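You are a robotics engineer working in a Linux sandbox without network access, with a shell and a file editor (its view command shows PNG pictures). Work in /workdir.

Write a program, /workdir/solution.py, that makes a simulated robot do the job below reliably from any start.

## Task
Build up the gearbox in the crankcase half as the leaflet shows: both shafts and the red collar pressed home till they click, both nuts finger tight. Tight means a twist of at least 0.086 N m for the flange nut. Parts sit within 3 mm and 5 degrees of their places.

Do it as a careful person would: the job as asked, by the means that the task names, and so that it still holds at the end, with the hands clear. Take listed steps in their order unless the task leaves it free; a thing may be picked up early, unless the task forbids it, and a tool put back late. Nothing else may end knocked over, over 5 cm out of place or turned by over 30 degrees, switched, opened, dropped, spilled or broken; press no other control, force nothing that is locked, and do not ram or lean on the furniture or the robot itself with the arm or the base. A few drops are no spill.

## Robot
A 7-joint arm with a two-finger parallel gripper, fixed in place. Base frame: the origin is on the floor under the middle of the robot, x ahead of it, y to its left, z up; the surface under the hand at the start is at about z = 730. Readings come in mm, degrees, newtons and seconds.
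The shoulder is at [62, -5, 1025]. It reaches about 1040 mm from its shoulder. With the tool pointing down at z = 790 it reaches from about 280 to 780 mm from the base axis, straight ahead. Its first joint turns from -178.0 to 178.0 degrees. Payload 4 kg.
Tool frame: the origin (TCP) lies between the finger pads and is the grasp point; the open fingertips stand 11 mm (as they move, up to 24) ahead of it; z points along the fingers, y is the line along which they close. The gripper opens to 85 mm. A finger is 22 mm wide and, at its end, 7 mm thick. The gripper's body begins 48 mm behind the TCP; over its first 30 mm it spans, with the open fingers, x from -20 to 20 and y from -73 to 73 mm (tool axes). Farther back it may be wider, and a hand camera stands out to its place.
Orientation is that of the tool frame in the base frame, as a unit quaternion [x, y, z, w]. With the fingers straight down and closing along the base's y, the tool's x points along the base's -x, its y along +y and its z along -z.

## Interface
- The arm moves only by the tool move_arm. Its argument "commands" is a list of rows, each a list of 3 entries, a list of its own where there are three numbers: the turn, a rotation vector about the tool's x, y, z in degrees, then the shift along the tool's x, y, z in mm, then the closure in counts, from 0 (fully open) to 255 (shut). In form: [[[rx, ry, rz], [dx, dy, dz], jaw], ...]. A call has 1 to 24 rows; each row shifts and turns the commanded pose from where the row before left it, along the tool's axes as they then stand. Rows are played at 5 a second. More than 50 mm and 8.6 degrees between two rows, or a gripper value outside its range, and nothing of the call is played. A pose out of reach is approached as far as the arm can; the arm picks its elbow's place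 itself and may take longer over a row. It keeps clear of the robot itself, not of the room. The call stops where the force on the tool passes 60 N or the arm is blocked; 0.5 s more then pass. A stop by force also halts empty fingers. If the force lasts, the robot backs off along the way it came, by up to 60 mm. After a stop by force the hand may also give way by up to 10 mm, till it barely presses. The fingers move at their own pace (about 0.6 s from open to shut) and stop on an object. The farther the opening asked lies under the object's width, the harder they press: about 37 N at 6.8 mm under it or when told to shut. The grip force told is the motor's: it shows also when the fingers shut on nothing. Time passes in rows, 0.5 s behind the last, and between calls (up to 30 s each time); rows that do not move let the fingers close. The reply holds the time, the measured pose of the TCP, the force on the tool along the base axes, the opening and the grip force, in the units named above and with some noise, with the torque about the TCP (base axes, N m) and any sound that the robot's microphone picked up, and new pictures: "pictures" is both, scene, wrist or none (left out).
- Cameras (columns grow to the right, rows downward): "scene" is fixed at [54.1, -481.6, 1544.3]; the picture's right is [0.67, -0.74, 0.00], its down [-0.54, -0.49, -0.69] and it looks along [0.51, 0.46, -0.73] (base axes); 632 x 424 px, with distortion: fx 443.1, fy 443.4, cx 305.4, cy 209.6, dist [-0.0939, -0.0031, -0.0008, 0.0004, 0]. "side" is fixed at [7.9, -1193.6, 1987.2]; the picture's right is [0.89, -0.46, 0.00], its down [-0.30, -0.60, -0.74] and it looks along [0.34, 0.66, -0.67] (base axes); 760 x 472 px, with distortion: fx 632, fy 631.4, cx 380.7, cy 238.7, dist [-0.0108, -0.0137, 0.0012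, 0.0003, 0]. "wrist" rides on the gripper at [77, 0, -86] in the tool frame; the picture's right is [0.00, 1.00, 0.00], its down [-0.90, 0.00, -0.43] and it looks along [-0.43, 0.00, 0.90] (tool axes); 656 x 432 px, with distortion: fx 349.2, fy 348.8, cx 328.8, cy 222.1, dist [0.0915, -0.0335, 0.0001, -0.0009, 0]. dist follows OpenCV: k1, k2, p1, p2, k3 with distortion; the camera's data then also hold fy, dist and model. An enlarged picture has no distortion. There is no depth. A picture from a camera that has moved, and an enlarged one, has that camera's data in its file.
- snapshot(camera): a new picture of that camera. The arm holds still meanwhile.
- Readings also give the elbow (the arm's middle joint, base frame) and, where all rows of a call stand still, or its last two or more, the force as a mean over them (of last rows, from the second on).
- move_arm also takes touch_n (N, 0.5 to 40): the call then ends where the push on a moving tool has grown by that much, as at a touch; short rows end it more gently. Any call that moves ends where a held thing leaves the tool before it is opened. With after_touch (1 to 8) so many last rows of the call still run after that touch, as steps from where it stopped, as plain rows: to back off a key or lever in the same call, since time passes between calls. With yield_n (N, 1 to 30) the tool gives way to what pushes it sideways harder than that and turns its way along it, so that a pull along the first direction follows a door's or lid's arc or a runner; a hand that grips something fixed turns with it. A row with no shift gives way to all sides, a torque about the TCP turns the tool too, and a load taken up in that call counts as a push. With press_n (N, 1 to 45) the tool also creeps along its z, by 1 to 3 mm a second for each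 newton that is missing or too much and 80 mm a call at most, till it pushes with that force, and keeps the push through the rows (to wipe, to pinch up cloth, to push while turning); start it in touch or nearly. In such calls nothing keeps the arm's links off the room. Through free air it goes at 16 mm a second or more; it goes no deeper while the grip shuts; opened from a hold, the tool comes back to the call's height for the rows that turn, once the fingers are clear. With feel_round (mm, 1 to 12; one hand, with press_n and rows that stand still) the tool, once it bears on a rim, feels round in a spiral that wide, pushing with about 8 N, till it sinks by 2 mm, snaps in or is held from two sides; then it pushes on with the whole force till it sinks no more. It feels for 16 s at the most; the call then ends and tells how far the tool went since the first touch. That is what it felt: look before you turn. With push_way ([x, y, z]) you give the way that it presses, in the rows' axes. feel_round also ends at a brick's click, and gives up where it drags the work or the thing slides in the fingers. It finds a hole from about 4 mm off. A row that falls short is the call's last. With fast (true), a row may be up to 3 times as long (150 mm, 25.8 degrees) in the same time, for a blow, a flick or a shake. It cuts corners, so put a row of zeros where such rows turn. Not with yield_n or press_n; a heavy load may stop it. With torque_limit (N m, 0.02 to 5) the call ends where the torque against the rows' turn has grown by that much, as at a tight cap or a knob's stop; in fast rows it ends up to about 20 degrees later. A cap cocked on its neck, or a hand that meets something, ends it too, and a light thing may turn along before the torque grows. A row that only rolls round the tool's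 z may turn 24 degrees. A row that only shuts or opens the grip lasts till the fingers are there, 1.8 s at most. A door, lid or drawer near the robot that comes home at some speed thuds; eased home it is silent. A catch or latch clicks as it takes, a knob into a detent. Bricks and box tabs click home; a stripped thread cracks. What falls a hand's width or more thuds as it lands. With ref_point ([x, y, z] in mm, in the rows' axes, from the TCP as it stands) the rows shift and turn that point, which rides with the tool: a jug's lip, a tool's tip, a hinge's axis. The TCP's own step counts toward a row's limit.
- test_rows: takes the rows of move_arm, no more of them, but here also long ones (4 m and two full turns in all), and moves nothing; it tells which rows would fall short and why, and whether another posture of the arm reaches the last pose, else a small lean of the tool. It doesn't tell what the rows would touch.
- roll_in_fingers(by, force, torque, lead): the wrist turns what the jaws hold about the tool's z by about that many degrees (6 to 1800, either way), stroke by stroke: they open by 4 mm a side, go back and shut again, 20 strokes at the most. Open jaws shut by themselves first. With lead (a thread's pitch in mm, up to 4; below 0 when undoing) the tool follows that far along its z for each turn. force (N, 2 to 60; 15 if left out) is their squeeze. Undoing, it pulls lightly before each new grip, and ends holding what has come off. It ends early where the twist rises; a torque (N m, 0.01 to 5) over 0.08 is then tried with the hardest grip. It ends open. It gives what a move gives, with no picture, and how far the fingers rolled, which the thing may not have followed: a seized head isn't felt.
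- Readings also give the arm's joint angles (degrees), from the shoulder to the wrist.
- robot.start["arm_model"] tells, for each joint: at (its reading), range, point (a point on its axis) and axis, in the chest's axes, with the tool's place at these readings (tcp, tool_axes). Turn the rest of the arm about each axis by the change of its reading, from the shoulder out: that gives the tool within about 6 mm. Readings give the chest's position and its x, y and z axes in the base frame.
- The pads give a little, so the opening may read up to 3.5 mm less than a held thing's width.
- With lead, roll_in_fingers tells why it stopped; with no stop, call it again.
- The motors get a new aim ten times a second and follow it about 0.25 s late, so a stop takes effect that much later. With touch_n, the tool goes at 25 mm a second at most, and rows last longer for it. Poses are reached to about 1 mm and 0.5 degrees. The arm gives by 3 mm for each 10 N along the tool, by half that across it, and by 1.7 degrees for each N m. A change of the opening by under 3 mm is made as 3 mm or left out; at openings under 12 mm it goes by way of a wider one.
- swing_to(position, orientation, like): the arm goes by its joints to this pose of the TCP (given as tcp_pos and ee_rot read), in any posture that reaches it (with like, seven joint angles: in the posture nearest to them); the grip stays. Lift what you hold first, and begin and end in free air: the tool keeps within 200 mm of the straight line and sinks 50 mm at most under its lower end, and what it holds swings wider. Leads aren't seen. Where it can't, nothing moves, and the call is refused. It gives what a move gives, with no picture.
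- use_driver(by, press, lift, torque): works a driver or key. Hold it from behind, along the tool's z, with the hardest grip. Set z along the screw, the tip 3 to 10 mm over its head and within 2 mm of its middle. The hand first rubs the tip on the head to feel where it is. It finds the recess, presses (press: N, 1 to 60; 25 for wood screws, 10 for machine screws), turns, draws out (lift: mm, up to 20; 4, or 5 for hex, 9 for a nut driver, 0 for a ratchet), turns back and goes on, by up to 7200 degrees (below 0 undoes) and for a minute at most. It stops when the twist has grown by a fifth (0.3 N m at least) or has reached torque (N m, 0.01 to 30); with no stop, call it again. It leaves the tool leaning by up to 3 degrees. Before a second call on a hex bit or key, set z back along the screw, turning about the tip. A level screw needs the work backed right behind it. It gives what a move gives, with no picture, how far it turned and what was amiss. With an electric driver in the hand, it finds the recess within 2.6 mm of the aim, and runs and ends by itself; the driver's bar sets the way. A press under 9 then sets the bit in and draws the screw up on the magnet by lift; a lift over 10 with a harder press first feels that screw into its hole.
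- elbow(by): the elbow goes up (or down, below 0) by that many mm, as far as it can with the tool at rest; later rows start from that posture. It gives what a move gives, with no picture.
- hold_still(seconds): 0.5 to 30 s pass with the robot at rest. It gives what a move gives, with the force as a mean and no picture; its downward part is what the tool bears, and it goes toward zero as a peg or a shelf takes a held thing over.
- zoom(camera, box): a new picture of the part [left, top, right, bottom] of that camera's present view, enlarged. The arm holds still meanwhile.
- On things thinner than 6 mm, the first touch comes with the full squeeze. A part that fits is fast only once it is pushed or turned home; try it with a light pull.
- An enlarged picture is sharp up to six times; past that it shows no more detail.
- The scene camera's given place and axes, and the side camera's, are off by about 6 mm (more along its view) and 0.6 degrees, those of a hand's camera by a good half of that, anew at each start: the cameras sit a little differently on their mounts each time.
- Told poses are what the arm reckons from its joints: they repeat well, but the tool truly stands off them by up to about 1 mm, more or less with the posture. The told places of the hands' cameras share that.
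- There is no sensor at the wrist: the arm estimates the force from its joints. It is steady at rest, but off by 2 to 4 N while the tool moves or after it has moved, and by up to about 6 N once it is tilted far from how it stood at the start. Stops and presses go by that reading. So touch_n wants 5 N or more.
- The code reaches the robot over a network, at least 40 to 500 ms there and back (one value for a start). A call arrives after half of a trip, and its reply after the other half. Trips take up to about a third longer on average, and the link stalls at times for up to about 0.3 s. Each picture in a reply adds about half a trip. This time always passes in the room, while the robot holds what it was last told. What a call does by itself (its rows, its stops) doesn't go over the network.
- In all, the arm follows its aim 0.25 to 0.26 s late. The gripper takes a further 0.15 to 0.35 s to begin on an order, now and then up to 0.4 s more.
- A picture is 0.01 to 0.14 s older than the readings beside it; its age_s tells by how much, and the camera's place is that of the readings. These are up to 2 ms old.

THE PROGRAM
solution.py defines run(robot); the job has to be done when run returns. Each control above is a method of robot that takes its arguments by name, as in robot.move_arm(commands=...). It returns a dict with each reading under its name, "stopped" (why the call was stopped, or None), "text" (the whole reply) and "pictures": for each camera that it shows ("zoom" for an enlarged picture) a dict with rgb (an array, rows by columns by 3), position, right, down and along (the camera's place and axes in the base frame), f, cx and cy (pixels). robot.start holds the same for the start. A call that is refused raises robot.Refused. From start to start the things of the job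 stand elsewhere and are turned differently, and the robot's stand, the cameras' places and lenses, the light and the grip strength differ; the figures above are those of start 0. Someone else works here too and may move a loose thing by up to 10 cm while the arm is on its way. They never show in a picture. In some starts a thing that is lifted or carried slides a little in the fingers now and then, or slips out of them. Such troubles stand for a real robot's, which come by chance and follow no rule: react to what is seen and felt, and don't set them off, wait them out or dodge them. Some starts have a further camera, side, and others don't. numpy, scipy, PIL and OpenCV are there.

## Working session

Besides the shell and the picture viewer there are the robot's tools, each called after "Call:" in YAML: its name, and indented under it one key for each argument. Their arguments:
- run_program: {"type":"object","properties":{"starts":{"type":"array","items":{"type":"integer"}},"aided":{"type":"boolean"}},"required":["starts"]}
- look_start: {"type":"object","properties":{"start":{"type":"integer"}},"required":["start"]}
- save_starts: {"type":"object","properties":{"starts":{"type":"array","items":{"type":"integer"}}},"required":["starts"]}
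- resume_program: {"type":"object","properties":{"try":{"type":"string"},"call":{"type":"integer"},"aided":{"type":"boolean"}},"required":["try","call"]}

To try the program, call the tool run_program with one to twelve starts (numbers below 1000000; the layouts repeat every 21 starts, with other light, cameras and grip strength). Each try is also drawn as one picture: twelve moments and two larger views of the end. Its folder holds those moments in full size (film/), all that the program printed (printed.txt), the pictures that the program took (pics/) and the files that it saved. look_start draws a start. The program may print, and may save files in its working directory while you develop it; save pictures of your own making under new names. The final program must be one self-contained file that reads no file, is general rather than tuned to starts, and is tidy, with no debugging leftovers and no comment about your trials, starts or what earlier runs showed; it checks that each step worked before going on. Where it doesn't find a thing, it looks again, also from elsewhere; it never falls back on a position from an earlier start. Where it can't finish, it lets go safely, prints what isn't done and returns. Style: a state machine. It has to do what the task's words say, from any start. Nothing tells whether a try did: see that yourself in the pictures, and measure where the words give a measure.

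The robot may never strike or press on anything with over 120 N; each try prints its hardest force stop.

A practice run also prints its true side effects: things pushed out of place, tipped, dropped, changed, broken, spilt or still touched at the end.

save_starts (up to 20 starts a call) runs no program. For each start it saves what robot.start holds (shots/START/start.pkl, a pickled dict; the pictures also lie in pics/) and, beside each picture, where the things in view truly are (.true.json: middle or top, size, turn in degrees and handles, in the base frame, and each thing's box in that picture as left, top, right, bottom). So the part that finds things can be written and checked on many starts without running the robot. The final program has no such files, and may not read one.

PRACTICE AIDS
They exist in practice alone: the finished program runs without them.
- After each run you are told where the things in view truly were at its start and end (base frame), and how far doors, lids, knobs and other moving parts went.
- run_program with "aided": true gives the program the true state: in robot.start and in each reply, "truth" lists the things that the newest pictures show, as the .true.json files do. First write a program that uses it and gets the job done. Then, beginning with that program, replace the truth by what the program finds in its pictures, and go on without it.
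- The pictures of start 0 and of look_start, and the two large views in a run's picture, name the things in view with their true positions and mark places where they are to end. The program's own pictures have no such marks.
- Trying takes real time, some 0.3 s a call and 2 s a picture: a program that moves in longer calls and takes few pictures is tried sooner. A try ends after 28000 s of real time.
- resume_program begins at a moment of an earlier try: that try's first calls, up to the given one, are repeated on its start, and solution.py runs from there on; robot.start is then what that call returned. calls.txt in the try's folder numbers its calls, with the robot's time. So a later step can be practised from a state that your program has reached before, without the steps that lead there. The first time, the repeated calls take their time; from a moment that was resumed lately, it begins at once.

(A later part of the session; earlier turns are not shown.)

```bash
cd /workdir && cat src/g_plan.py src/h_find.py
```

```text
# ---------------------------------------------------------------- grasps

PLAY = 9.0      # how much wider than a part the fingers open
RAKE_WIDTH = 60


def upside_down(shape, pose):
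    return pose @ pose_of(2 * shape.centre, turn(x=180))


def effort(hands):
    """What it costs to have the hand at each pose: little in the middle of the arm's range, endless beyond."""
    strains = strain(hands)
    return np.where((strains < 1) & (hands[:, 2, 2] < -0.45), 3 * ramp(strains, 0.8, 1) + strains / 4, np.inf)


@lru_cache
def grasps_on(part):
    """Hand poses in a part's frame, with the pads' lowest corner at the foot of its hold, and their costs."""
    spins, rolls = ((0, 180), (-5, -2.5, 0, 2.5, 5)) if part is BRIDGE else (range(0, 360, 15), (0,))
    tip = fingertip(part.width)
    hands, costs = [], []
    for spin, roll, pitch in product(spins, rolls, (0, 7, 14, 21, 28, 36, 45, 55, -10, -20, -32, -45, -58)):
        axes = turn(z=spin) @ turn(x=roll) @ hand_axes(0, pitch)
        corner = np.array([-np.sign(pitch) * PAD, 0, tip])
        for share in (0, 0.4, 0.7) if pitch else (0,):
            place = -axes @ (corner * [share, 1, 1])
            hands.append(pose_of([*place[:2], part.hold[0] - (axes @ corner)[2]], axes))
            costs.append((pitch / 25) ** 2 + (roll / 4) ** 2 + 0.5 * (pitch < 0))
    return np.array(hands), np.array(costs)


def contact(part, in_hands):
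    """Along what length both pads bear on the part at each of its poses in the hand."""
    low, high = part.hold
    x, _, z = np.moveaxis(carry(in_hands, np.outer(np.linspace(low, high, 30), UP)), -1, 0)
    depth = fingertip(part.width) - z - part.width / 2 * abs(in_hands[:, 1, 2:3])
    return (high - low) * np.mean(ramp(abs(x), PAD, PAD - 4) * ramp(depth, 0, 0.5) * (depth < 36), axis=1)


def plan_grasps(part, pose, relief):
    """Pairs of a hand pose and the part's pose that hold it firmly and clear all else, the best first."""
    points = hand_points(round(part.width + PLAY)) + UP * (fingertip(part.width) - fingertip(part.width + PLAY))
    full = min(part.hold[1] - part.hold[0] - 2, 22)
    found = []
    for way in (pose, upside_down(part.shape, pose)):
        hands, costs = grasps_on(part)
        hands = way @ hands
        costs = costs + effort(hands) + (np.degrees(np.arccos(np.clip(-hands[:, 2, 2], -1, 1))) / 30) ** 2
        usable = np.isfinite(costs) & (abs(hands[:, 2, 1]) < 0.4)
        hands, best = hands[usable], {}
        for margin, rises in relief.rises(hands, points).items():
            clear = raised(hands, rises)
            lengths = contact(part, np.linalg.inv(clear) @ way)
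            totals = costs[usable] + MARGINS[margin] + 6 * ramp(lengths, full, 0)
            for index in np.flatnonzero(lengths > 0.35 * full):
                if index not in best or totals[index] < best[index][0]:
                    best[index] = totals[index], clear[index], way if part.reversible else pose
        found += best.values()
    return [entry[1:] for entry in sorted(found, key=lambda entry: entry[0])]


def squared_up(part, in_hand):
    """A part's pose in the hand once the pads have shut on it."""
    axes = in_hand[:3, :3]
    across = axes[1] * [part is not BRIDGE, 1, 0]
    axes = turn_between(axes @ across, [0, 1, 0]) @ axes
    if part is not BRIDGE:
        axes = axes @ turn(z=heading(across) - 90)
    middle = UP * np.mean(part.hold)
    return pose_of(carry(in_hand, middle)[0] * [1, 0, 1] - axes @ middle, axes)


def plan_release(part, in_hand, targets, relief, slack, camera, focus):
    """Of the poses that the part may end in, the one that suits the hand best, and how far above it to let go.

    The camera should face the focus. Gives None if the hand has no room within the slack over any of them.
    """
    hands = targets @ np.linalg.inv(in_hand)
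    sights = hands[:, :3, :3] @ turn(y=-SIGHT_ANGLE)[:, 2]
    aside = np.linalg.norm((carry(hands, camera)[:, 0] + 180 * sights - focus)[:, :2], axis=1)
    costs = effort(hands) + effort(raised(hands, 60)) + aside / 80
    usable = np.flatnonzero(np.isfinite(costs))
    options = [(costs[index] + MARGINS[margin] + rise / 10, index, rise)
               for margin, rises in relief.rises(hands[usable], hand_points(round(part.width + PLAY))).items()
               for index, rise in zip(usable, rises) if rise <= slack]
    if not options:
        return None
    _, index, rise = min(options)
    return targets[index], rise


def plan_rake(part, pose, others):
    """The start and end of a stroke that draws a part over free table to where it can be taken, or None."""
    middle, points = carry(pose, part.shape.centre)[0], hand_points(RAKE_WIDTH)
    body = thinned(part.shape.body, 1500)
    own = Relief(np.zeros(CELLS, bool), [(part.shape, pose)])
    strokes = []
    for angle, length in product(range(-60, 61, 15), (35, 60, 85, 110)):
        bearing = azimuth(middle) + angle
        outward = turn(z=bearing)[:, 0]
        swing = wrapped(bearing + 90 - heading(pose[:3, 0]), 180) * (part is BRIDGE)    # it squares up to the fingers
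        swept = np.array([pose_of(pose[:3, 3] - outward * (length - 10) * share, turn(z=swing * share) @ pose[:3, :3])
                          for share in np.linspace(0.2, 1, 7)])
        cost = (others.rises(raised(swept, 3), body)[2].max() / 3 + abs(swing) / 20
                + 4 * (not plan_grasps(part, swept[-1], others)) + length * (0.4 - np.cos(np.radians(angle))) / 40)
        for pitch in range(15, 60, 10):
            hand = pose_of(middle, hand_axes(bearing, pitch))
            hand[2, 3] += TABLE + 2.5 - carry(hand, points)[:, 2].min()
            behind = np.array([shifted(hand, outward * way) for way in range(0, 150, 3)])
            start = behind[np.argmin(own.rises(behind, points)[6])]
            hands = np.array([shifted(start, -outward * way) for way in np.linspace(0, length, 12)])
            strokes.append((cost + effort(hands).max() + others.rises(hands, points)[2].max() + pitch / 60,
                            start, hands[-1]))
    cost, start, end = min(strokes, key=lambda stroke: stroke[0])
    return (start, end) if cost < 16 else None


# ---------------------------------------------------------------- finding things

def spun(step, end=360):
    return np.array([pose_of(axes=turn(z=spin)) for spin in range(0, end, step)])


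def views_of(shape, pose, views, most=2):
    """The views that show a thing from most nearly above."""
    middle = carry(pose, shape.centre)
    showing = [view for view in views if view.shows(middle)[0]]
    return sorted(showing, key=lambda view: angle_between(view.eye - middle[0], UP))[:most]


def showing(shape, pose, views):
    """The views that show a thing nearly as fully as the best of them does."""
    shares = [view.shows(thinned(shape.body, 200), pose).mean() for view in views]
    return [view for view, share in zip(views, shares) if share > 0.7 * max(shares)]


def slack_on_table(pose, shift, spin):
    """The spread, along a thing's own axes, of sliding and spinning on the table."""
    upright = abs(pose[2, :3]) > 0.7
    return [*(shift * ~upright), *(spin * upright)]


def ranked(shape, poses, views, spin=5):
    """Fits a shape roughly at each pose; the best match first."""
    matches = [fit(shape, pose, seen, slack_on_table(pose, 2, spin), (1,))
               for pose in poses if (seen := views_of(shape, pose, views))]
    matches.sort(key=lambda match: -match.score)
    return [match for index, match in enumerate(matches)
            if all(np.linalg.norm(match.pose[:3, 3] - better.pose[:3, 3]) > 4 for better in matches[:index])]


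def shown(places, views):
    return places[np.any([view.shows(places) for view in views], axis=0)]


def on_the_table(shape, axes):
    """The pose with these axes in which a shape touches the table at the origin's height."""
    return pose_of(-UP * (shape.body @ axes[2]).min(), axes)


@lru_cache
def rests_of(part):
    """The ways in which a part lies still on the table: upright, on its side, upside down."""
    shape, rests = part.shape, [np.eye(4)]
    if shape.height > 0.7 * shape.radius:
        sides = [on_the_table(shape, turn(y=tilt)) for tilt in np.arange(75, 105, 0.25)]
        rests.append(min(sides, key=lambda pose: carry(pose, shape.centre)[0, 2]))
    if part is NUT:
        rests.append(upside_down(shape, np.eye(4)))
    return rests


def blocks_in(views, bench):
    places = shown(bench.occupied(34, 4), views)
    return ranked(BLOCK, search(BLOCK, laid(BLOCK, spun(12, 180), places), views, 2), views)


def sightings(part, views, bench, anyhow):
    """Where the views may show a part: as it is laid out, or also lying any other way on the table."""
    shape = part.shape
    places = shown(bench.occupied(shape.radius + 4, 4 if part is BRIDGE else 2), views)
    poses = [block.pose @ socket for block in blocks_in(views, bench) for socket in SOCKETS] if part in SHAFTS else []
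    for rest in rests_of(part)[:3 if anyhow else part not in SHAFTS]:
        spins = spun(10 if part is BRIDGE or abs(rest[2, 2]) < 0.5 else 360)
        poses += search(shape, laid(shape, spins @ rest, places), views, 4)
    return [match for match in ranked(shape, poses, views) if match.colours > 0.3]


def attitudes(part):
    """Poses in which a part may lean: its axis in all directions, and the bridge at all spins too."""
    step, steepest = (20, 40) if part is BRIDGE else (12, 90 if part.reversible else 180)
    return [on_the_table(part.shape, turn(z=bearing) @ turn(y=tilt) @ spin[:3, :3])
            for tilt in np.linspace(0, steepest, round(steepest / step) + 1)
            for bearing in np.linspace(0, 360, int(360 / step * np.sin(np.radians(tilt))) + 1, endpoint=False)
            for spin in spun(12 if part is BRIDGE else 360)]


def strays(part, views, places, reliefs):
    """Where the views may show a part that lies on or against other things, the likeliest first."""
    shape = part.shape
    batches = (relief.rested(shape, poses) for poses in laid(shape, attitudes(part), places) for relief in reliefs)
    matches = [fit(shape, pose, seen, [2, 2, 2.5, 6, 6, 6], (1.3, 0.6))
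               for pose in search(shape, batches, views, 10, on_table=False) if (seen := showing(shape, pose, views))]
    return sorted(matches, key=lambda match: -match.edges * match.colours)


def identified(part, pose, views, spread, least_free):
    """The part's exact pose if close-ups show it there, and not one that looks like it."""
    def closely(shape, pose):
        return fit(shape, pose, views, [*spread[:5], 20 if shape is NUT.shape else spread[5]], (1, 0.4, 0.15))

    match = closely(part.shape, pose)
    if part is BRIDGE:
        match = max(match, closely(part.shape, match.pose @ spun(180)[1]), key=lambda match: match.score)
    rivals = [rival for group in LOOKALIKES if part in group for rival in group if rival is not part]
    if match.edges < 0.8 or match.colours < 0.5 or match.free < least_free:
        return None
    return match.pose if all(closely(rival.shape, pose).score < match.score for rival in rivals) else None


def in_the_fingers(part, pose, view):
    """A held part where a close-up shows it: near the pose expected, unless it has plainly slid."""
    spin, pivot = 20 if part is NUT else 1, UP * np.mean(part.hold)
    kept = fit(part.shape, pose, [view], [1.2, 0.7, 1.2, 0, 0.6, spin], (0.7, 0.3, 0.15), pivot)
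    slid = fit(part.shape, pose, [view], [3.5, 1, 3.5, 0, 4, spin], (1.3, 0.6), pivot)
    slid = fit(part.shape, slid.pose, [view], [1.5, 0.3, 1.5, 0, 2, spin / 4], (0.4, 0.15), pivot)
    return slid if slid.edges > kept.edges + 0.06 else kept


def level_of(step, case, view):
    """The height at which a view shows a step's part on its pin, or None."""
    levels = step.seat + np.arange(-4, 16, 0.25)
    shape = step.part.shape
    poses = case @ np.array([step.pose(level) for level in levels])
    aspect = view.aspect(shape, case @ step.pose(step.seat + 3))
    edges = view.edge_score(aspect, poses, 0.35 * view.pixels_per_mm(poses[0, :3, 3]))
    colours = view.colour_score(aspect, poses)
    best = np.argmax(edges + colours)
    return levels[best] if edges[best] > 0.6 and colours[best] > 0.35 else None


def calibration(shape, views, poses, mount_error):
    """The camera's mount error and the shape's one pose on the table, from its pose as each view has it."""
    told = [view.pose @ np.linalg.inv(mount_error) for view in views]
    points = [view.aspect(shape, pose, 60).edges[:, :3] for view, pose in zip(views, poses)]

    def unpacked(x):
        return pose_of(x[:3], turn(*x[3:6])), pose_of([*x[6:8], TABLE], turn(z=x[8]))

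    def misfit(x):
        error, true = unpacked(x)
        misses = [0.02 * x[:3], 0.2 * x[3:6]]
        for view, pose, camera, some in zip(views, poses, told, points):
            seen, meant = carry(np.linalg.inv(view.pose) @ pose, some), carry(np.linalg.inv(camera @ error) @ true, some)
            misses.append((meant[:, :2] * seen[:, 2:] / meant[:, 2:] - seen[:, :2]).ravel())
        return np.concatenate(misses)

    result = least_squares(misfit, [0] * 6 + [*poses[0][:2, 3], heading(poses[0][:3, 0])], loss="soft_l1", f_scale=0.3)
    return *unpacked(result.x), np.sqrt(np.mean(result.fun ** 2))
```

```bash
cd /workdir && cat src/i_job.py
```

```text
# ---------------------------------------------------------------- the job

SURVEYS = ([(450, 160), (450, -190), (620, -190), (620, 160), (790, 160), (790, -190)],
           [(410, -210), (410, 250), (550, 250), (550, -210), (690, -210), (690, 250), (830, 250), (830, -150)])
CALIBRATION_LOOKS = (330, 90, 0), (230, 90, -8), (230, 0, 22), (230, -90, -8), (330, -90, 0)
RUMMAGE_LOOKS = (0, 11), (90, -8), (-90, -8)
NUT_TORQUE = 0.18       # N m
MOST_VISITS = 12        # of one state within one step


class State(Enum):
    START = auto()
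    SURVEY = auto()
    FIND_CASE = auto()
    CALIBRATE = auto()
    FIND = auto()
    RUMMAGE = auto()
    PICK = auto()
    RAKE = auto()
    CARRY = auto()
    THREAD = auto()
    SET_DOWN = auto()
    CHECK = auto()
    MESH = auto()
    PRESS = auto()
    TIGHTEN = auto()
    NEXT = auto()
    UNBLOCK = auto()
    FINISH = auto()
    DONE = auto()


class Job:
    """Each state is a method of the same name, which gives the next state."""

    def __init__(self, robot):
        self.robot = robot
        self.arm = Arm(robot)
        self.bench = Bench()
        self.steps = leaflet()      # those still to do
        self.built = CASE           # the case with what is in it
        self.case = None            # its pose
        self.rough_case = None      # its match and its shape in the survey
        self.pictures = []          # of the last survey
        self.views = []
        self.begin_step()

    def begin_step(self):
        self.visits = Counter()
        self.found = None           # the part's pose where it lies
        self.hint = None            # a place to look for it first
        self.around = []            # tall things near it
        self.in_hand = None         # its pose in the tool frame
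        self.misses = 0             # how often it has not gone onto its pin in this hold
        self.astray = False         # it lies on or against something, and is to be laid on the table first
        self.let_go = False         # it has left the fingers, and may be on its pin
        self.level = None           # the height at which it sits on its pin
        self.driven = False         # it has been pressed or screwed home

    @property
    def step(self):
        return self.steps[0]

    @property
    def part(self):
        return self.step.part

    def run(self):
        state = State.START
        while state is not State.DONE:
            self.visits[state] += 1
            if self.visits[state] > MOST_VISITS:
                state = State.FINISH
            try:
                state = getattr(self, state.name.lower())()
            except Slipped:
                print(f"The {self.part.name} slipped from the fingers.")
                self.let_go, self.hint, self.misses = True, None, 0
                state = State.CHECK
            except (Blocked, self.robot.Refused):
                state = State.UNBLOCK

    def resume(self):
        if self.case is None:
            return State.SURVEY
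        if self.arm.load is not None:
            return State.CARRY
        return State.CHECK if self.let_go else State.FIND

    # ------------------------------------------------------------ looking

    def start(self):
        self.arm.unwind()
        return State.SURVEY

    def survey(self):
        arm = self.arm
        if arm.load is None:
            arm.open(WIDE_OPEN)
        self.pictures, views = [], []
        for x, y in SURVEYS[1 - self.visits[State.SURVEY] % 2]:
            place = np.array([x, y, TABLE])
            arm.look(place, 430, -azimuth(place), SIGHT_ANGLE)
            for box in HALVES:
                self.pictures.append(arm.picture(box))
                views.append(arm.past_the_fingers(self.pictures[-1]))
        arm.table_shade = table_shade_in(views)
        for view in views:
            view.table_shade = arm.table_shade
        self.bench.update(views)
        self.views = views
        return State.FIND_CASE

    def assemblies(self):
        """What the case may look like now."""
        return [self.built.joined(self.part.shape, self.step.x, self.step.seat)] * self.let_go + [self.built]

    def find_case(self):
        if self.case is not None and any(match.edges > 0.7 for shape in self.assemblies()
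                                         for match in ranked(shape, [self.case], self.views, 1)):
            return self.resume()
        places = self.bench.occupied(120, 4)
        places = places[np.linalg.norm(places - [600, 0, TABLE], axis=1) < 330]
        matches = [(match, shape) for shape in self.assemblies()
                   for match in ranked(shape, search(shape, laid(shape, spun(10), places), self.views, 3), self.views)]
        self.case = None
        if not matches:
            return State.SURVEY
        self.rough_case = max(matches, key=lambda entry: entry[0].score)
        return State.CALIBRATE

    def calibrate(self):
        """Looks at the case from several sides to learn how the camera sits, and which way round the case is."""
        arm, (rough, shape) = self.arm, self.rough_case
        middle = rough.pose[:3, 3] + 26 * UP
        poses, pictures, views = [], [], []
        for look in CALIBRATION_LOOKS:
            arm.look(middle, *look)
            poses.append(arm.pose)
            pictures.append(arm.close_up(middle, 55))
            views.append(arm.past_the_fingers(pictures[-1]))
        first = [fit(shape, rough.pose, [view], [5, 5, 0, 0, 0, 2], (2, 1)).pose for view in views]
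        ways = ([fit(shape, pose @ way, [view], [0.8, 0.8, 4, 0.4, 0.4, 0.5]) for pose, view in zip(first, views)]
                for way in spun(180))
        matches = max(ways, key=lambda matches: sum(match.score for match in matches))
        if min(match.edges for match in matches) < 0.6:
            return State.SURVEY
        error, case, misfit = calibration(shape, views, [match.pose for match in matches], arm.mount_error)
        if misfit > 1:
            return State.SURVEY
        shift = arm.frame_shift
        arm.align_frames(poses, pictures)
        arm.mount_error, self.case = error, shifted(case, arm.frame_shift - shift)
        self.views = [arm.view(picture) for picture in self.pictures]
        self.bench.update(self.views)
        return self.resume()

    def sight_case(self):
        """Measures the case anew from where the hand is. Tells whether it is still there."""
        view = self.arm.past_the_fingers(self.arm.picture(OVERVIEW))
        match = max((fit(shape, self.case, [view], [3, 3, 0, 0, 0, 1], (1.5, 0.7, 0.3)) for shape in self.assemblies()),
                    key=lambda match: match.edges)
        if match.edges > 0.65:
            self.case = match.pose
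        return match.edges > 0.65

    def find(self):
        anyhow = self.visits[State.FIND] > 1
        places = [match.pose[:3, 3] for match in sightings(self.part, self.views, self.bench, anyhow)[:3]]
        for place in places if self.hint is None else [self.hint, *places]:
            self.found = self.inspect(place, anyhow)
            if self.found is not None:
                self.hint, self.astray = self.found[:3, 3], False
                return State.PICK
        self.hint = None
        return State.RUMMAGE if self.visits[State.SURVEY] else State.SURVEY

    def inspect(self, place, anyhow):
        """Looks at the table round a place. Gives the part's pose if it is there."""
        arm, part = self.arm, self.part
        arm.open(WIDE_OPEN)
        arm.look(place, 350)
        overview = arm.view(arm.picture(OVERVIEW))
        before = self.bench.taken
        self.bench.update([overview])
        for match in sightings(part, [overview], self.bench, anyhow)[:2]:
            in_block = part in SHAFTS and match.pose[2, 2] > 0.9
            pose = identified(part, match.pose, [self.close_view(match.pose)], slack_on_table(match.pose, 2, 2),
                              least_free=0 if in_block else 0.55)
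            if pose is not None:
                self.around = self.tall_things([overview], pose)
                self.bench.taken = before
                overview.hide(part.shape.body, pose)
                self.bench.update([overview])
                return pose
        return None

    def close_view(self, pose):
        shape = self.part.shape
        radius = np.hypot(shape.radius, shape.height / 2) + 8
        return self.arm.past_the_fingers(self.arm.close_up(carry(pose, shape.centre)[0], radius))

    def rummage(self):
        """Looks from several sides for a part that has fallen into the case, or on or against another thing."""
        arm, part = self.arm, self.part
        spots = [(self.case[:3, 3], 120 + part.shape.radius)]
        spots += [(match.pose[:3, 3], 36) for match in sightings(part, self.views, self.bench, True)[:2]]
        arm.open(WIDE_OPEN)
        for spot, half in spots:
            views = []
            for look in RUMMAGE_LOOKS:
                arm.look(spot * [1, 1, 0] + (TABLE + 20) * UP, 250 + half, *look)
                views.append(arm.past_the_fingers(arm.picture(OVERVIEW)))
            self.around = [(BLOCK, block.pose) for block in blocks_in(views, self.bench)[:1] if block.colours > 0.6]
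            places = at_height(square_grid(half, 6 if part is BRIDGE else 3) + spot[:2], TABLE)
            places = places[widened(self.bench.taken, 10)[cells_of(places)] > 0]
            matches = [match for match in strays(part, views, places, self.relief(self.around)) if self.is_loose(match.pose)]
            for match in matches[:2]:
                views = []
                for look in RUMMAGE_LOOKS:
                    arm.look(carry(match.pose, part.shape.centre)[0], 230 + part.shape.radius, *look)
                    views.append(self.close_view(match.pose))
                self.found = identified(part, match.pose, views, [1, 1, 1, 3, 3, 3], least_free=0)
                if self.found is not None and self.is_loose(self.found):
                    self.astray = True
                    return State.PICK
        return State.SURVEY

    def is_loose(self, pose):
        """Whether the part can lie at a pose, which it cannot where the table or the gearbox is."""
        points = carry(np.linalg.inv(self.case) @ pose, thinned(self.part.shape.body, 400))
        inside = np.max([solid.depth(points) for solid in self.built.solids], axis=0) > -0.5
        return inside.mean() < 0.35 and points[:, 2].min() > -3

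    def tall_things(self, views, but):
        """The block and the shafts and tubes that stand about, except the one at a pose."""
        things = [(BLOCK, block.pose) for block in blocks_in(views, self.bench)[:1] if block.colours > 0.6]
        if self.part is DARK_SHAFT:
            things += [(BRIGHT_SHAFT.shape, pose @ socket) for _, pose in things for socket in SOCKETS]
        if any(step.part is TUBE for step in self.steps):
            things += [(TUBE.shape, match.pose) for match in sightings(TUBE, views, self.bench, False) if match.score > 2.2]
        return [(shape, pose) for shape, pose in things
                if shape is BLOCK or np.linalg.norm(pose[:3, 3] - but[:3, 3]) > self.part.shape.radius]

    # ------------------------------------------------------------ fetching

    def relief(self, things=(), without=False):
        """How high things stand on the table, with or without the part that was found."""
        taken = self.bench.without(self.part.shape, self.found) if without else self.bench.taken
        return Relief(taken, [(self.built, self.case), *things])

    def plan_seat(self, in_hand, relief):
        step = self.step
        targets = self.case @ step.pose(step.seat) @ spun(360 if self.part is BRIDGE else 15)
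        slack = max(step.mouth - step.seat - 1.5 * self.part.shape.height, step.travel + 2)
        return plan_release(self.part, in_hand, targets, relief, slack, self.arm.mount[:3, 3], self.case[:3, 3])

    def plan_set_down(self, in_hand, relief, spot, rest):
        targets = pose_of(spot, turn(z=azimuth(spot) + 90)) @ spun(30) @ rest
        return plan_release(self.part, in_hand, targets, relief, 2, self.arm.mount[:3, 3], spot)

    def free_spot(self):
        shape = self.part.shape
        return self.bench.free_spot(max(shape.radius, shape.height / 2), self.arm.pose[:3, 3])

    def choose_grasp(self, relief):
        """The best grasp that serves to fit the part; else one that serves to lay it down better."""
        part, spot = self.part, self.free_spot()
        grasps = [(hand, pose, squared_up(part, np.linalg.inv(hand) @ pose))
                  for hand, pose in plan_grasps(part, self.found, relief)]
        choices = chain((grasp for grasp in grasps if not self.astray and self.plan_seat(grasp[2], relief)),
                        (grasp for rest in rests_of(part)[:2] for grasp in grasps
                         if self.plan_set_down(grasp[2], relief, spot, rest)))
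        return next(choices, None)

    def pick(self):
        arm, part = self.arm, self.part
        grasp = self.choose_grasp(self.relief(self.around, without=True))
        if grasp is None:
            return State.RAKE
        hand, pose, _ = grasp
        arm.open(part.width + PLAY)
        arm.travel(hand)
        top = carry(pose, part.shape.body)[:, 2].max()
        arm.approach(hand, top + 4 - carry(hand, hand_points(round(arm.width)))[:, 2].min(), 1)
        arm.line(hand, 3, touch_n=9)
        if arm.off(hand) > 3:
            return State.FIND
        arm.shut()
        if not part.width - 6 < arm.width < part.width + 4:
            arm.open(part.width + PLAY)
            return State.FIND
        self.bench.taken = self.bench.without(part.shape, self.found)
        self.hold(squared_up(part, np.linalg.inv(arm.pose) @ pose))
        return State.CARRY

    def hold(self, in_hand):
        self.in_hand = in_hand
        self.arm.load, self.arm.held_width = carry(in_hand, thinned(self.part.shape.body, 600)), self.arm.width

    def rake(self):
        """Draws a part that is too far out to be taken towards the base, with the open fingers behind it."""
        arm = self.arm
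        stroke = plan_rake(self.part, self.found, self.relief(self.around, without=True))
        if stroke is None:
            return State.SURVEY
        start, end = stroke
        arm.open(RAKE_WIDTH)
        arm.travel(start)
        arm.approach(start, 20, 1)
        arm.line(start, 3, touch_n=8)
        if arm.off(start) < 3:
            arm.line(end, 4, touch_n=14)
            self.hint = self.found[:3, 3] + (arm.pose - start)[:3, 3] * [1, 1, 0]
            arm.line(shifted(arm.pose, 8 * unit((start - end)[:3, 3])), 4)
        return State.FIND

    def measure_hold(self):
        """Measures how the part sits in the fingers. Tells whether it could."""
        arm, shape = self.arm, self.part.shape
        pose = arm.pose @ self.in_hand
        view = arm.view(arm.close_up(carry(pose, shape.centre)[0], 0.6 * max(shape.radius, shape.height / 2) + 18))
        match = in_the_fingers(self.part, pose, view)
        if match.edges < 0.8 or match.colours < 0.4:
            return False
        self.hold(np.linalg.inv(arm.pose) @ match.pose)
        return True

    def carry(self):
        """Brings the part over its place, and measures both there."""
        arm = self.arm
        plan = self.plan_seat(self.in_hand, self.relief())
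        if plan is None or self.astray or self.misses > 2:
            return State.SET_DOWN
        if self.misses:     # the part shows more plainly against the bare table
            arm.look(self.free_spot(), 200)
            if not self.measure_hold():
                return State.SET_DOWN
        arm.travel(plan[0] @ np.linalg.inv(self.in_hand))
        if not self.sight_case() and self.visits[State.CARRY] == 1:
            return State.SURVEY
        if self.measure_hold() or self.misses:
            return State.THREAD
        self.misses += 1
        return State.CARRY

    def set_down(self):
        arm, relief, spot = self.arm, self.relief(), self.free_spot()
        plan = next(filter(None, (self.plan_set_down(self.in_hand, relief, spot, rest)
                                  for rest in rests_of(self.part))), None)
        if plan is None:
            raise Blocked
        hand = plan[0] @ np.linalg.inv(self.in_hand)
        arm.travel(hand)
        arm.approach(hand, 10, 1.5)
        arm.line(shifted(hand, -4 * UP), 1.5, touch_n=6)
        arm.open(self.part.width + PLAY)
        self.hint, self.misses = spot, 0
        return State.FIND

    # ------------------------------------------------------------ fitting

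    def thread(self):
        arm, step = self.arm, self.step
        plan = self.plan_seat(self.in_hand, self.relief())
        if plan is None:
            return State.SET_DOWN
        target, rise = plan
        # Keep the spin that the hand has now, unless the part has only one.
        if self.part is not BRIDGE:
            now = (arm.pose @ self.in_hand)[:3, :3]
            target = pose_of(target[:3, 3], turn_between(now[:, 2], UP) @ now)

        def hand_at(height):
            return shifted(target, UP * (height - step.seat)) @ np.linalg.inv(self.in_hand)

        def height():
            return (arm.pose @ self.in_hand)[2, 3] - TABLE

        arm.clicked = False
        self.misses += 1
        entered, low = step.mouth - 3.5, step.seat + max(rise, step.travel)
        arm.approach(hand_at(step.mouth), 4, 0.6)
        arm.line(hand_at(step.mouth - 5), 1.5, touch_n=6)
        if height() > entered:
            arm.push(8, rows=3, feel_round=3)
        if height() > entered:
            return State.CARRY
        for _ in range(2):
            if height() > low + 1:
                down = low - 2 * (rise < 2) - height()
                arm.line(shifted(arm.pose, UP * down), 2.5, touch_n=6)
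        if height() > max(low + 4, step.mouth - 1.2 * self.part.shape.height):
            return State.CARRY
        self.misses = 0
        self.driven = arm.clicked
        self.let_go = True
        arm.open(self.part.width + PLAY)
        return State.CHECK

    def bearing_to_case(self, place, angle):
        """The bearing nearest to zero at which the hand at a place makes an angle with the case."""
        return wrapped(heading(self.case[:3, 0]) + angle - azimuth(place), 180)

    def check(self):
        arm, step = self.arm, self.step
        shape = self.part.shape
        middle = carry(self.case @ step.pose(step.seat + 4), UP * 0.7 * shape.height)[0]
        arm.rise()
        arm.open(WIDE_OPEN)
        arm.look(middle, 200, self.bearing_to_case(middle, 90), -15)
        if not self.sight_case() and self.visits[State.CHECK] == 1:
            return State.SURVEY
        self.level = level_of(step, self.case, arm.view(arm.close_up(middle, min(shape.radius, 40) + shape.height / 4 + 12)))
        if self.level is None:
            self.let_go = False
            return State.SURVEY
        if self.level < step.seat + 4 and (self.driven or not step.travel):
            return State.NEXT
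        if self.part in MATES:
            return State.MESH
        return State.TIGHTEN if self.part is NUT else State.PRESS

    def fingertips_at(self, x, height, width):
        """The upright hand pose with the fingertips at a height in the case, closing across it."""
        place = (self.case @ [x, 0, height + fingertip(width), 1])[:3]
        return pose_of(place, hand_axes(azimuth(place) + self.bearing_to_case(place, 0)))

    def mesh(self):
        """Rocks the bright gear of the pair, so that the dark one's teeth drop between its own."""
        arm, mate = self.arm, MATES[self.part]
        hand = self.fingertips_at(BRIGHT, self.step.seat + 4, mate.width)
        arm.open(mate.width + PLAY)
        arm.travel(hand)
        arm.approach(hand, 20, 0.6)
        arm.line(hand, 2, touch_n=8)
        if arm.off(hand) < 2:
            arm.shut()
            arm.play([hand @ pose_of(axes=turn(z=13 * swing)) for swing in np.sin(np.linspace(0, 4 * np.pi, 24))])
            arm.open(mate.width + PLAY)
        return State.CHECK

    def press(self):
        """Presses on the part's top, astride its pin, till it clicks or has sunk to its seat."""
        arm, step, part = self.arm, self.step, self.part
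        width = part.bore + 1.3 if part.bore else 0
        hand = self.fingertips_at(step.x, self.level + part.shape.height, width)
        arm.open(width)
        arm.travel(hand)
        arm.clicked = False
        arm.approach(hand, 5, 0.6)
        arm.line(shifted(hand, UP * (step.seat - self.level - 4)), 1.5, touch_n=6)
        for force in (15, 25, 35, 45) if step.travel else (12,):
            arm.push(force)
            if arm.clicked:
                break
        self.driven = arm.clicked or self.visits[State.PRESS] > 1
        return State.CHECK

    def tighten(self):
        arm = self.arm
        place = self.fingertips_at(self.step.x, self.level + NUT.hold[0], NUT.width)[:3, 3]
        hand = pose_of(place, hand_axes(azimuth(place)))
        arm.open(NUT.width + PLAY)
        arm.travel(hand)
        arm.approach(hand, 12, 0.6)
        arm.line(hand, 2, touch_n=8)
        if arm.off(hand) > 2:
            return State.CHECK
        arm.settle(hand, 0.6)
        stops = 0
        for _ in range(7):
            reply = arm.read(self.robot.roll_in_fingers(by=1800, force=15, torque=NUT_TORQUE, lead=1.25))
            stops = stops + 1 if "torque asked for" in str(reply["stopped"]) else 0
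            self.driven = stops == 2
            if self.driven or arm.pose[2, 3] < hand[2, 3] - (self.level - self.step.seat) - 3:
                break
        return State.CHECK

    def next(self):
        step = self.steps.pop(0)
        self.built = self.built.joined(step.part.shape, step.x, step.seat)
        self.begin_step()
        return State.FIND if self.steps else State.FINISH

    # ------------------------------------------------------------ trouble and the end

    def unblock(self):
        self.arm.unwind()
        return self.resume()

    def finish(self):
        arm = self.arm
        try:
            if arm.load is not None:
                self.set_down()
            arm.unwind()
        except (Slipped, Blocked, self.robot.Refused):
            print("The arm could not draw back as planned.")
        if self.steps:
            print("Not done:", ", ".join(step.part.name for step in self.steps))
        return State.DONE


def run(robot):
    Job(robot).run()
```

```bash
cd /workdir && cat t31.py && cat rl.py && cat t17.py && cat t14.py && cat dev_drop.py && cat dev_log.py && cat dev_trace.py
```

```text
"""dev: dataset of rummages"""
from t29 import *
def rummages(runs):
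    for run in runs:
        d=getlog(run); L=d['log']; a,case=cached_job(run); done=0; cur=None; out=[]; epoch=0
        for n in d['notes']:
            if n[1]=='state':
                done+=n[2]=='next'; epoch+=n[2] in('carry','drag')
                if cur is not None and n[2]=='pick':
                    good=[f for f in cur['fits'] if f[2]==leaflet()[done].part.name]; cur['truth']=good[-1][6]
                cur=None
                if n[2]=='rummage':
                    z=[i for i in range(n[0]+1,min(n[0]+16,len(L))) if L[i][0]=='zoom' and L[i][1]['box']==[125,0,530,270]][:3]
                    cur=dict(run=run,i=n[0],done=done,case=case,z=z,fits=[],truth=None,epoch=epoch); out.append(cur)
            if n[1]=='fit' and n[2]=='case' and n[3]>0.8: case=n[6]
            if n[1]=='fit' and cur is not None: cur['fits'].append(n)
        seen=set()
        for c in out:
            if (c['done'],c['epoch']) in seen: continue
            seen.add((c['done'],c['epoch']))
            c['truth']=next((o['truth'] for o in out if (o['done'],o['epoch'])==(c['done'],c['epoch']) and o['truth'] is not None),None)
            c['views']=[a.view(zoom(L[i])) for i in c['z']]; yield c
RUNS=['016_start%d'%s for s in (2,4,6,7,9,11)]+['017_start7','017_start17','017_start19']
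def loc(case,pose,shape): 
    p=np.linalg.inv(case)@pose; return np.r_[carry(p,shape.centre)[0],angle_between(p[:3,2]*np.sign(p[2,2]),UP)].round()
if __name__=='__main__':
    ims=[]; P=[]
    for c in rummages(RUNS):
        part=leaflet()[c['done']].part; built=BUILT[c['done']]; case=c['case']; t=time.time()
        if c['done']==0 and c['epoch']==0: continue
        views=[v.hide_behind(built,case) for v in c['views']]
        none=np.zeros(CELLS,bool); reliefs=[Relief(none,[(s,case)]) for s in (built,CASE)]
        places=at_height(square_grid(120+part.shape.radius,3)+case[:2,3],TABLE)
        places=places[widened(heights_of([(CASE,case)])>0,10+part.shape.radius)[cells_of(places)]>0]
        ms=strays(part,views,places,reliefs)
        print(c['run'][2:],c['i'],part.name.replace('ringed ','')[:11],'true',None if c['truth'] is None else loc(case,c['truth'],part.shape),' '.join('%s %.2f %.2f;'%(loc(case,m.pose,part.shape),m.edges,m.colours) for m in ms[:2]),'%.0fs'%(time.time()-t),flush=True)
        v=views[1]; im=draw(v,part.shape,ms[0].pose); u,w,_=v.project(carry(ms[0].pose,part.shape.centre)); u,w=int(np.clip(u[0],90,566)),int(np.clip(w[0],90,347)); ims.append(im[w-90:w+90,u-90:u+90])
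        P.append((c['run'],c['i'],c['done'],case,ms[0].pose))
    mont(ims,7,'a',1.2); pickle.dump(P,open('my/strays.pkl','wb'))
"""dev: read logs of runs"""
from core import *
from dl import mont,und
import pickle,glob,json,time,sys
np.set_printoptions(suppress=True,linewidth=200,precision=2)
NAMES={'red ringed bright gear':'rb','red ringed dark gear':'rd'}
def getlog(run):
    d=pickle.load(open(f'runs/{run}/log.pkl','rb'))
    files=sorted(glob.glob(f'runs/{run}/pics/*_zoom.png'),key=lambda f:int(f.split('/')[-1].split('_')[0])); z=[e for e in d['log'] if e[0]=='zoom' and 'refused' not in e[2]]
    for e,f in zip(z,files[len(files)-len(z):]): e[2]['pictures']['zoom']['file']=f
    return d
def zoom(e):
    p=dict(e[2]['pictures']['zoom']); p['rgb']=np.ascontiguousarray(cv2.imread(p['file'])[...,::-1]); return p
def rgb(run,i,cam='zoom'):
    return np.ascontiguousarray(cv2.imread(f'runs/{run}/pics/{i:03d}_{cam}.png')[...,::-1])
def pic(run,i,cam='zoom',log=None):
    p=dict(log[i][2]['pictures'][cam]) if log else json.load(open(f'runs/{run}/pics/{i:03d}_{cam}.json'))
    p['rgb']=rgb(run,i,cam); return p
def plain(p,shade=None):
    return View(p['rgb'],np.array([[p['f'],0,p['cx']],[0,p['f'],p['cy']],[0,0,1]]),told_camera(p),shade)
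def tcp(r): return pose_of(r['tcp_pos'],Rotation.from_quat(r['ee_rot']).as_matrix())
def draw(v,shape,pose,k=1,im=None,col=(0,255,255)):
    im=cv2.resize(v.rgb,None,fx=k,fy=k,interpolation=cv2.INTER_CUBIC) if im is None else im; s=v.aspect(shape,pose,1500)
    for u,w,_ in zip(*v.project(s.edges[:,:3],pose)): cv2.circle(im,(int((u+.5)*k*4-2),int((w+.5)*k*4-2)),3,col,-1,cv2.LINE_AA,2)
    return im
from t14 import *
import os
def cached_job(run):
    f=f'runs/{run}/job.pkl'
    if not os.path.exists(f):
        j,r=job_at(run,30); a=j.arm; pickle.dump((a.mount,a.mount_error,a.frame_shift,a.table_shade,j.case),open(f,'wb'))
    r=Replay(run); a=Arm(r); a.mount,a.mount_error,a.frame_shift,a.table_shade,case=pickle.load(open(f,'rb')); return a,case
PARTS={s.part.name:s.part for s in leaflet()}
def last_reading(L,i):
    while 'tcp_pos' not in L[i][2]: i-=1
    return L[i][2]
def inhand(run):
    d=getlog(run); L=d['log']; a,case=cached_job(run); st=None
    for n in d['notes']:
        if n[1]=='state': st=n[2]
        if n[1]=='fit' and st=='carry' and n[2]!='case':
            r=last_reading(L,n[0]); yield n[0],PARTS[n[2]],a.view(zoom(L[n[0]])),tcp(r),r['gripper_width'],n[5],n[6],n[3],n[4]
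if __name__=='__main__':
    ims=[]
    for i,part,v,hand,w,p0,p1,e,c in inhand('015_start7'):
        if part is BRIGHT_SHAFT:
            im=draw(v,part.shape,p0); ims.append(draw(v,part.shape,p1,im=im,col=(255,0,255)))
            print(i,(np.linalg.inv(hand)@p0)[:3,[2,3]].T.ravel(),(np.linalg.inv(hand)@p1)[:3,[2,3]].T.ravel(),fit(part.shape,p0,[v],[.5,.5,.5,0,.5,0],(.4,.15)).edges)
    mont([im[:,130:530] for im in ims],3,'a',1.2)
from replay import *
import core
def job_at(run,upto):
    r=Replay(run,upto); j=core.Job(r)
    try: j.run()
    except End as e: print('end',e)
    return j,r
if __name__=='__main__':
    j,r=job_at(sys.argv[1],30)
    print(j.arm.mount_error, j.arm.frame_shift, j.case)
    ims=[v.rgb.copy() for v in j.views]
    for part in (SMALL_SPACER,LARGE_SPACER,NUT,COLLAR,SEAL,SPROCKET,BRIDGE,TUBE):
        t=time.time(); ms=sightings(part,j.views,j.bench,False)
        print(part.name,'%.1fs'%(time.time()-t),[(m.pose[:2,3].round().tolist(),round(m.edges,2),round(m.colours,2)) for m in ms])
    order=[8,9,10,11,6,7,4,5,0,1,2,3]
    mont([ims[i] for i in order],4,'a',0.55)
    cv2.imwrite('my/b.png',255*j.bench.taken[::-1,::-1].astype(np.uint8))
_carry = Job.carry
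def carry_with_drops(self):
    if not hasattr(self, 'dice'):
        self.dice = np.random.default_rng(int(abs(self.robot.start['pictures']['wrist']['f']) * 1000) + DROP_SEED)
    if self.visits[State.CARRY] == 1 and self.dice.random() < DROP_RATE(self.part):
        plan = self.plan_seat(self.in_hand, self.relief())
        if plan is not None:
            off = self.case[:3, :3] @ [self.dice.uniform(-110, 110) - self.step.x, self.dice.uniform(-75, 75), 0]
            self.arm.travel(shifted(plan[0], off) @ np.linalg.inv(self.in_hand))
            note('DROP', self.part.name)
            self.arm.open(self.part.width + 15)
            self.arm.play([], rest=8)
            raise Slipped
    return _carry(self)
Job.carry = carry_with_drops
DROP_SEED = 1
def DROP_RATE(part): return 0.35
import pickle, time, traceback
class Recorder:
    def __init__(self, robot):
        self.robot, self.Refused, self.start, self.log, self.notes = robot, robot.Refused, robot.start, [], []
        self.log.append(('start', {}, self.slim(robot.start)))
    def slim(self, r):
        r = dict(r)
        if r.get('pictures'):
            r['pictures'] = {k: {a: b for a, b in p.items() if a != 'rgb'} for k, p in r['pictures'].items()}
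        return r
    def __getattr__(self, name):
        def call(**kw):
            try:
                r = getattr(self.robot, name)(**kw)
            except self.Refused as e:
                self.log.append((name, kw, {'refused': str(e)})); raise
            self.log.append((name, kw, self.slim(r)))
            return r
        return call
    def save(self):
        pickle.dump(dict(log=self.log, notes=self.notes), open('log.pkl', 'wb'))
_run = run
def run(robot):
    global REC
    REC = Recorder(robot)
    try:
        _run(REC)
    except Exception:
        print('EXC', ' | '.join(l.strip() for l in traceback.format_exc().splitlines()[-7:] if '^' not in l)[:500])
    finally:
        REC.save()
import time
NOTES = []
def note(*a):
    try: n = len(REC.log) - 1; REC.notes.append((n, *a))
    except NameError: NOTES.append(a)
def shape_name(shape):
    for s in leaflet():
        if s.part.shape is shape: return s.part.name
    return 'block' if shape is BLOCK else 'case'
_fit = fit
def fit(shape, pose, views, spread, blurs=(0.5, 0.15), pivot=None):
    m = _fit(shape, pose, views, spread, blurs, pivot)
    if len(blurs) > 1: note('fit', shape_name(shape), float(m.edges), float(m.colours), pose, m.pose, float(m.free))
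    return m
_level_of = level_of
def level_of(step, case, view):
    l = _level_of(step, case, view); note('level', step.part.name, None if l is None else l - step.seat); return l
def _wrap(name):
    f = getattr(Job, name)
    def g(self):
        note('state', name, self.part.name if self.steps else '', time.time()); return f(self)
    setattr(Job, name, g)
for _s in State:
    if _s is not State.DONE: _wrap(_s.name.lower())
```

```bash
cd /workdir && cat t29.py t30.py sm.py t12.py; ls runs; du -sh runs; df -h /workdir; free -m
```

```text
"""dev: dataset of CHECK pictures"""
from t17 import *
def checks():
    for run in [f.split('/')[1] for f in sorted(glob.glob('runs/01[5-9]*/log.pkl')+glob.glob('runs/02*/log.pkl'))]:
        d=getlog(run); L=d['log']; a,case=cached_job(run); st=None; done=0; steps=leaflet(); prev=None; fits=[]
        for n in d['notes']:
            if n[1]=='state': prev,st=st,n[2]; done+=st=='next'; fits=[]
            if n[1]=='fit' and n[2]=='case' and st=='check': fits.append(n); case=max(fits,key=lambda n:n[3])[6]
            if n[1]=='level': yield run,n[0],done,prev,n[3],a.view(zoom(L[n[0]])),case
BUILT=[CASE]
for s in leaflet(): BUILT.append(BUILT[-1].joined(s.part.shape,s.x,s.seat))
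if __name__=='__main__':
    steps=leaflet(); out=[]
    for run,i,done,prev,old,view,case in checks():
        step=steps[done]; shape=step.part.shape; view.hide_behind(BUILT[done],case)
        levels=np.arange(-4,16,.25); poses=case@np.array([step.pose(step.seat+l) for l in levels])
        asp=view.aspect(shape,case@step.pose(step.seat+3))
        e=view.edge_score(asp,poses,0.35*view.pixels_per_mm(poses[0,:3,3])); c=view.colour_score(asp,poses); b=np.argmax(e+c)
        out.append((run,i,step.part.name,prev,old,levels[b],e[b],c[b],np.median(e)))
    pickle.dump(out,open('my/checks.pkl','wb'))
import pickle,collections,numpy as np
O=pickle.load(open('my/checks.pkl','rb')); P=collections.defaultdict(list); N=collections.defaultdict(list)
for run,i,name,prev,old,l,e,c,m in O:
    pos=old is not None or (run,i) in(('017_start17',464),('017_start19',551),('017_start19',148))
    (P if pos else N)[name].append((round(float(e),2),round(float(c),2),float(l),old))
for k in P:
    p=P[k]; print(k.replace('ringed ','')[:16].ljust(16),len(p),'e',sorted(x[0] for x in p)[:3],'c',sorted(x[1] for x in p)[:2],'dl',[(x[2],float(x[3])) for x in p if x[3] is not None and abs(x[2]-x[3])>1][:3],'NEG',sorted([x[:2] for x in N[k]],key=lambda x:-x[0]*x[1])[:3])
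"""dev: summarise a run:  sm.py RUN [from] [to] [-v]"""
import pickle,sys,numpy as np
from scipy.spatial.transform import Rotation
np.set_printoptions(suppress=True,linewidth=200,precision=1)
a=[x for x in sys.argv[1:] if not x.startswith('-')]; V='-v' in sys.argv; F='-f' in sys.argv
d=pickle.load(open(f'runs/{a[0]}/log.pkl','rb')); L=d['log']; lo=int(a[1]) if len(a)>1 else 0; hi=int(a[2]) if len(a)>2 else 10**9
notes={}
for n in d['notes']: notes.setdefault(n[0],[]).append(n[1:])
line=''; part=None; t=0; re_next=False
def fl():
    global line
    if line:
        import re
        st=''.join(w[:2] for w in re.findall(r' ([A-Z_]{4,})@',line))
        if V or '-a' in sys.argv or '[' in line or st not in('FIPICATHCHNE','FIPICATHCHPRCHNE','FIPICATHCHTICHNE','STSUFICA'): print(line)
        else: print(line.split(':')[0][:4]+'..'+' '.join(re.findall(r'level=(\S+)',line)),end='; ')
    line=''
for i,(name,kw,r) in enumerate(L):
    t=r.get('time_s',t)
    if not lo<=i<=hi: continue
    if V:
        fl()
        if name=='zoom': print(i,'zoom',kw['box'])
        elif 'refused' in r: print(i,name,'REFUSED',r['refused'][:150])
        else:
            o={k:v for k,v in kw.items() if k not in('commands','push_way','orientation','like','position')}
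            print(i,name[:4],len(kw.get('commands',[])),o or '','t%.0f'%t,np.array(r['tcp_pos']),'F',np.array(r['force']),'w%.1f'%r['gripper_width'],str(r.get('stopped') or '')[:70],r.get('heard') or '','OOR' if 'out of reach' in r.get('text','') else '')
    elif name!='zoom':
        if 'refused' in r: line+=f' [{i} REFUSED]'
        else:
            if r.get('heard'): line+=f" <{r['heard']}>"
            if r.get('stopped') and 'changed by as much' not in str(r['stopped']) and 'torque asked' not in str(r['stopped']): line+=f" [{i} {str(r['stopped'])[:32]}]"
    for n in notes.get(i,[]):
        if n[0]=='state':
            if n[2]!=part or V or re_next: fl(); part=n[2]; line=f'{part} t{t:.0f}:'
            line+=f' {n[1].upper()}@{i}'; re_next=n[1] in('next','calibrate') and 'SURVEY@1 ' in line or n[1]=='next'
        elif n[0]=='fit':
            if F or V: line+=f' ({n[1][:14]} {n[2]:.2f} {n[3]:.2f} {n[6] if len(n)>6 else 0:.1f} d{np.linalg.norm(n[4][:3,3]-n[5][:3,3]):.1f})'
        elif n[0]=='level': line+=f' level={n[2]}'
        else: line+=' '+' '.join(f'{x:.2f}' if isinstance(x,float) else str(x) for x in n)
fl()
print()
from rl import *
import core
def survey011(n):
    fs=sorted(glob.glob(f'runs/011_start{n}/pics/*_zoom.json')); P=[]
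    for f in fs:
        p=json.load(open(f))
        if p['f']>500: p['rgb']=np.ascontiguousarray(cv2.imread(f[:-4]+'png')[...,::-1]); P.append(p)
    V=[plain(p) for p in P]; sh=table_shade_in(V)
    for v in V: v.table_shade=sh
    return V
def truth(n):
    T={}
    for f in glob.glob(f'shots/{n}/pics/*.true.json'):
        j=json.load(open(f)); j=j if isinstance(j,list) else j['things']
        for t in j: T[(t['name'],round(t['centre'][0]),round(t['centre'][1]))]=t
    return list(T.values())
if __name__=='__main__':
  ims=[]
  for n in map(int,sys.argv[1:]):
    V=survey011(n); B=Bench(); t=time.time(); B.update(V); T=truth(n)
    pl=B.occupied(75,4); pl=pl[np.linalg.norm(pl-[600,0,TABLE],axis=1)<330]
    M=ranked(CASE,search(CASE,spun(10),pl,V,3),V); print(n,'case',len(pl),[(m.pose[:2,3].round(),round(heading(m.pose[:3,0])),round(m.edges,2),round(m.colours,2)) for m in M[:2]],round(time.time()-t,1))
    line=''
    for part in dict.fromkeys(s.part for s in leaflet()):
        t=time.time(); S=sightings(part,V,B,False)
        tr=[u['centre'][:2] for u in T if u['name'].split()[0]==part.name.split()[0] and u['name'].split()[-2:][0]==part.name.split()[-2] or u['name'].endswith(part.name) or (part.name.endswith('spacer') and u['name'].startswith(part.name.split()[0]))]
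        line+=f"{part.name.replace(' ringed','')[:11]} "+' '.join(('*' if any(np.linalg.norm(m.pose[:2,3]-c)<7 for c in tr) else '')+f'{m.score:.1f}' for m in S[:3])+f' ({time.time()-t:.1f}s); '
    print(line)
    R=Relief(B.taken,[(CASE,M[0].pose)]); ims.append(cv2.applyColorMap(np.clip((R.levels[2]-TABLE-1.5)*4,0,255).astype(np.uint8),cv2.COLORMAP_TURBO)[::-1,::-1,::-1][60:440,60:740])
  mont(ims,2,'relief')
002_start0
003_start0
004_start0
005_start0
006_start0
007_start0
008_start0
009_start0
010_start1
010_start10
010_start11
010_start12
010_start2
010_start3
010_start4
010_start5
010_start6
010_start7
010_start8
010_start9
011_start0
011_start1
011_start12
011_start13
011_start15
011_start17
011_start19
011_start2
011_start3
011_start5
011_start7
011_start8
012_start0
012_start19
012_start7
013_start0
013_start3
014_start0
014_start3
015_start1
015_start10
015_start12
015_start3
015_start5
015_start7
016_start11
016_start2
016_start4
016_start6
016_start7
016_start9
017_start1
017_start13
017_start14
017_start15
017_start16
017_start17
017_start18
017_start19
017_start3
017_start4
017_start7
017_start8
3.4G	runs
Filesystem      Size  Used Avail Use% Mounted on
/dev/vda        252G  4.9G   77G   6% /
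               total        used        free      shared  buff/cache   available
Mem:            3984         357        3336          13         526        3627
Swap:              0           0           0
```

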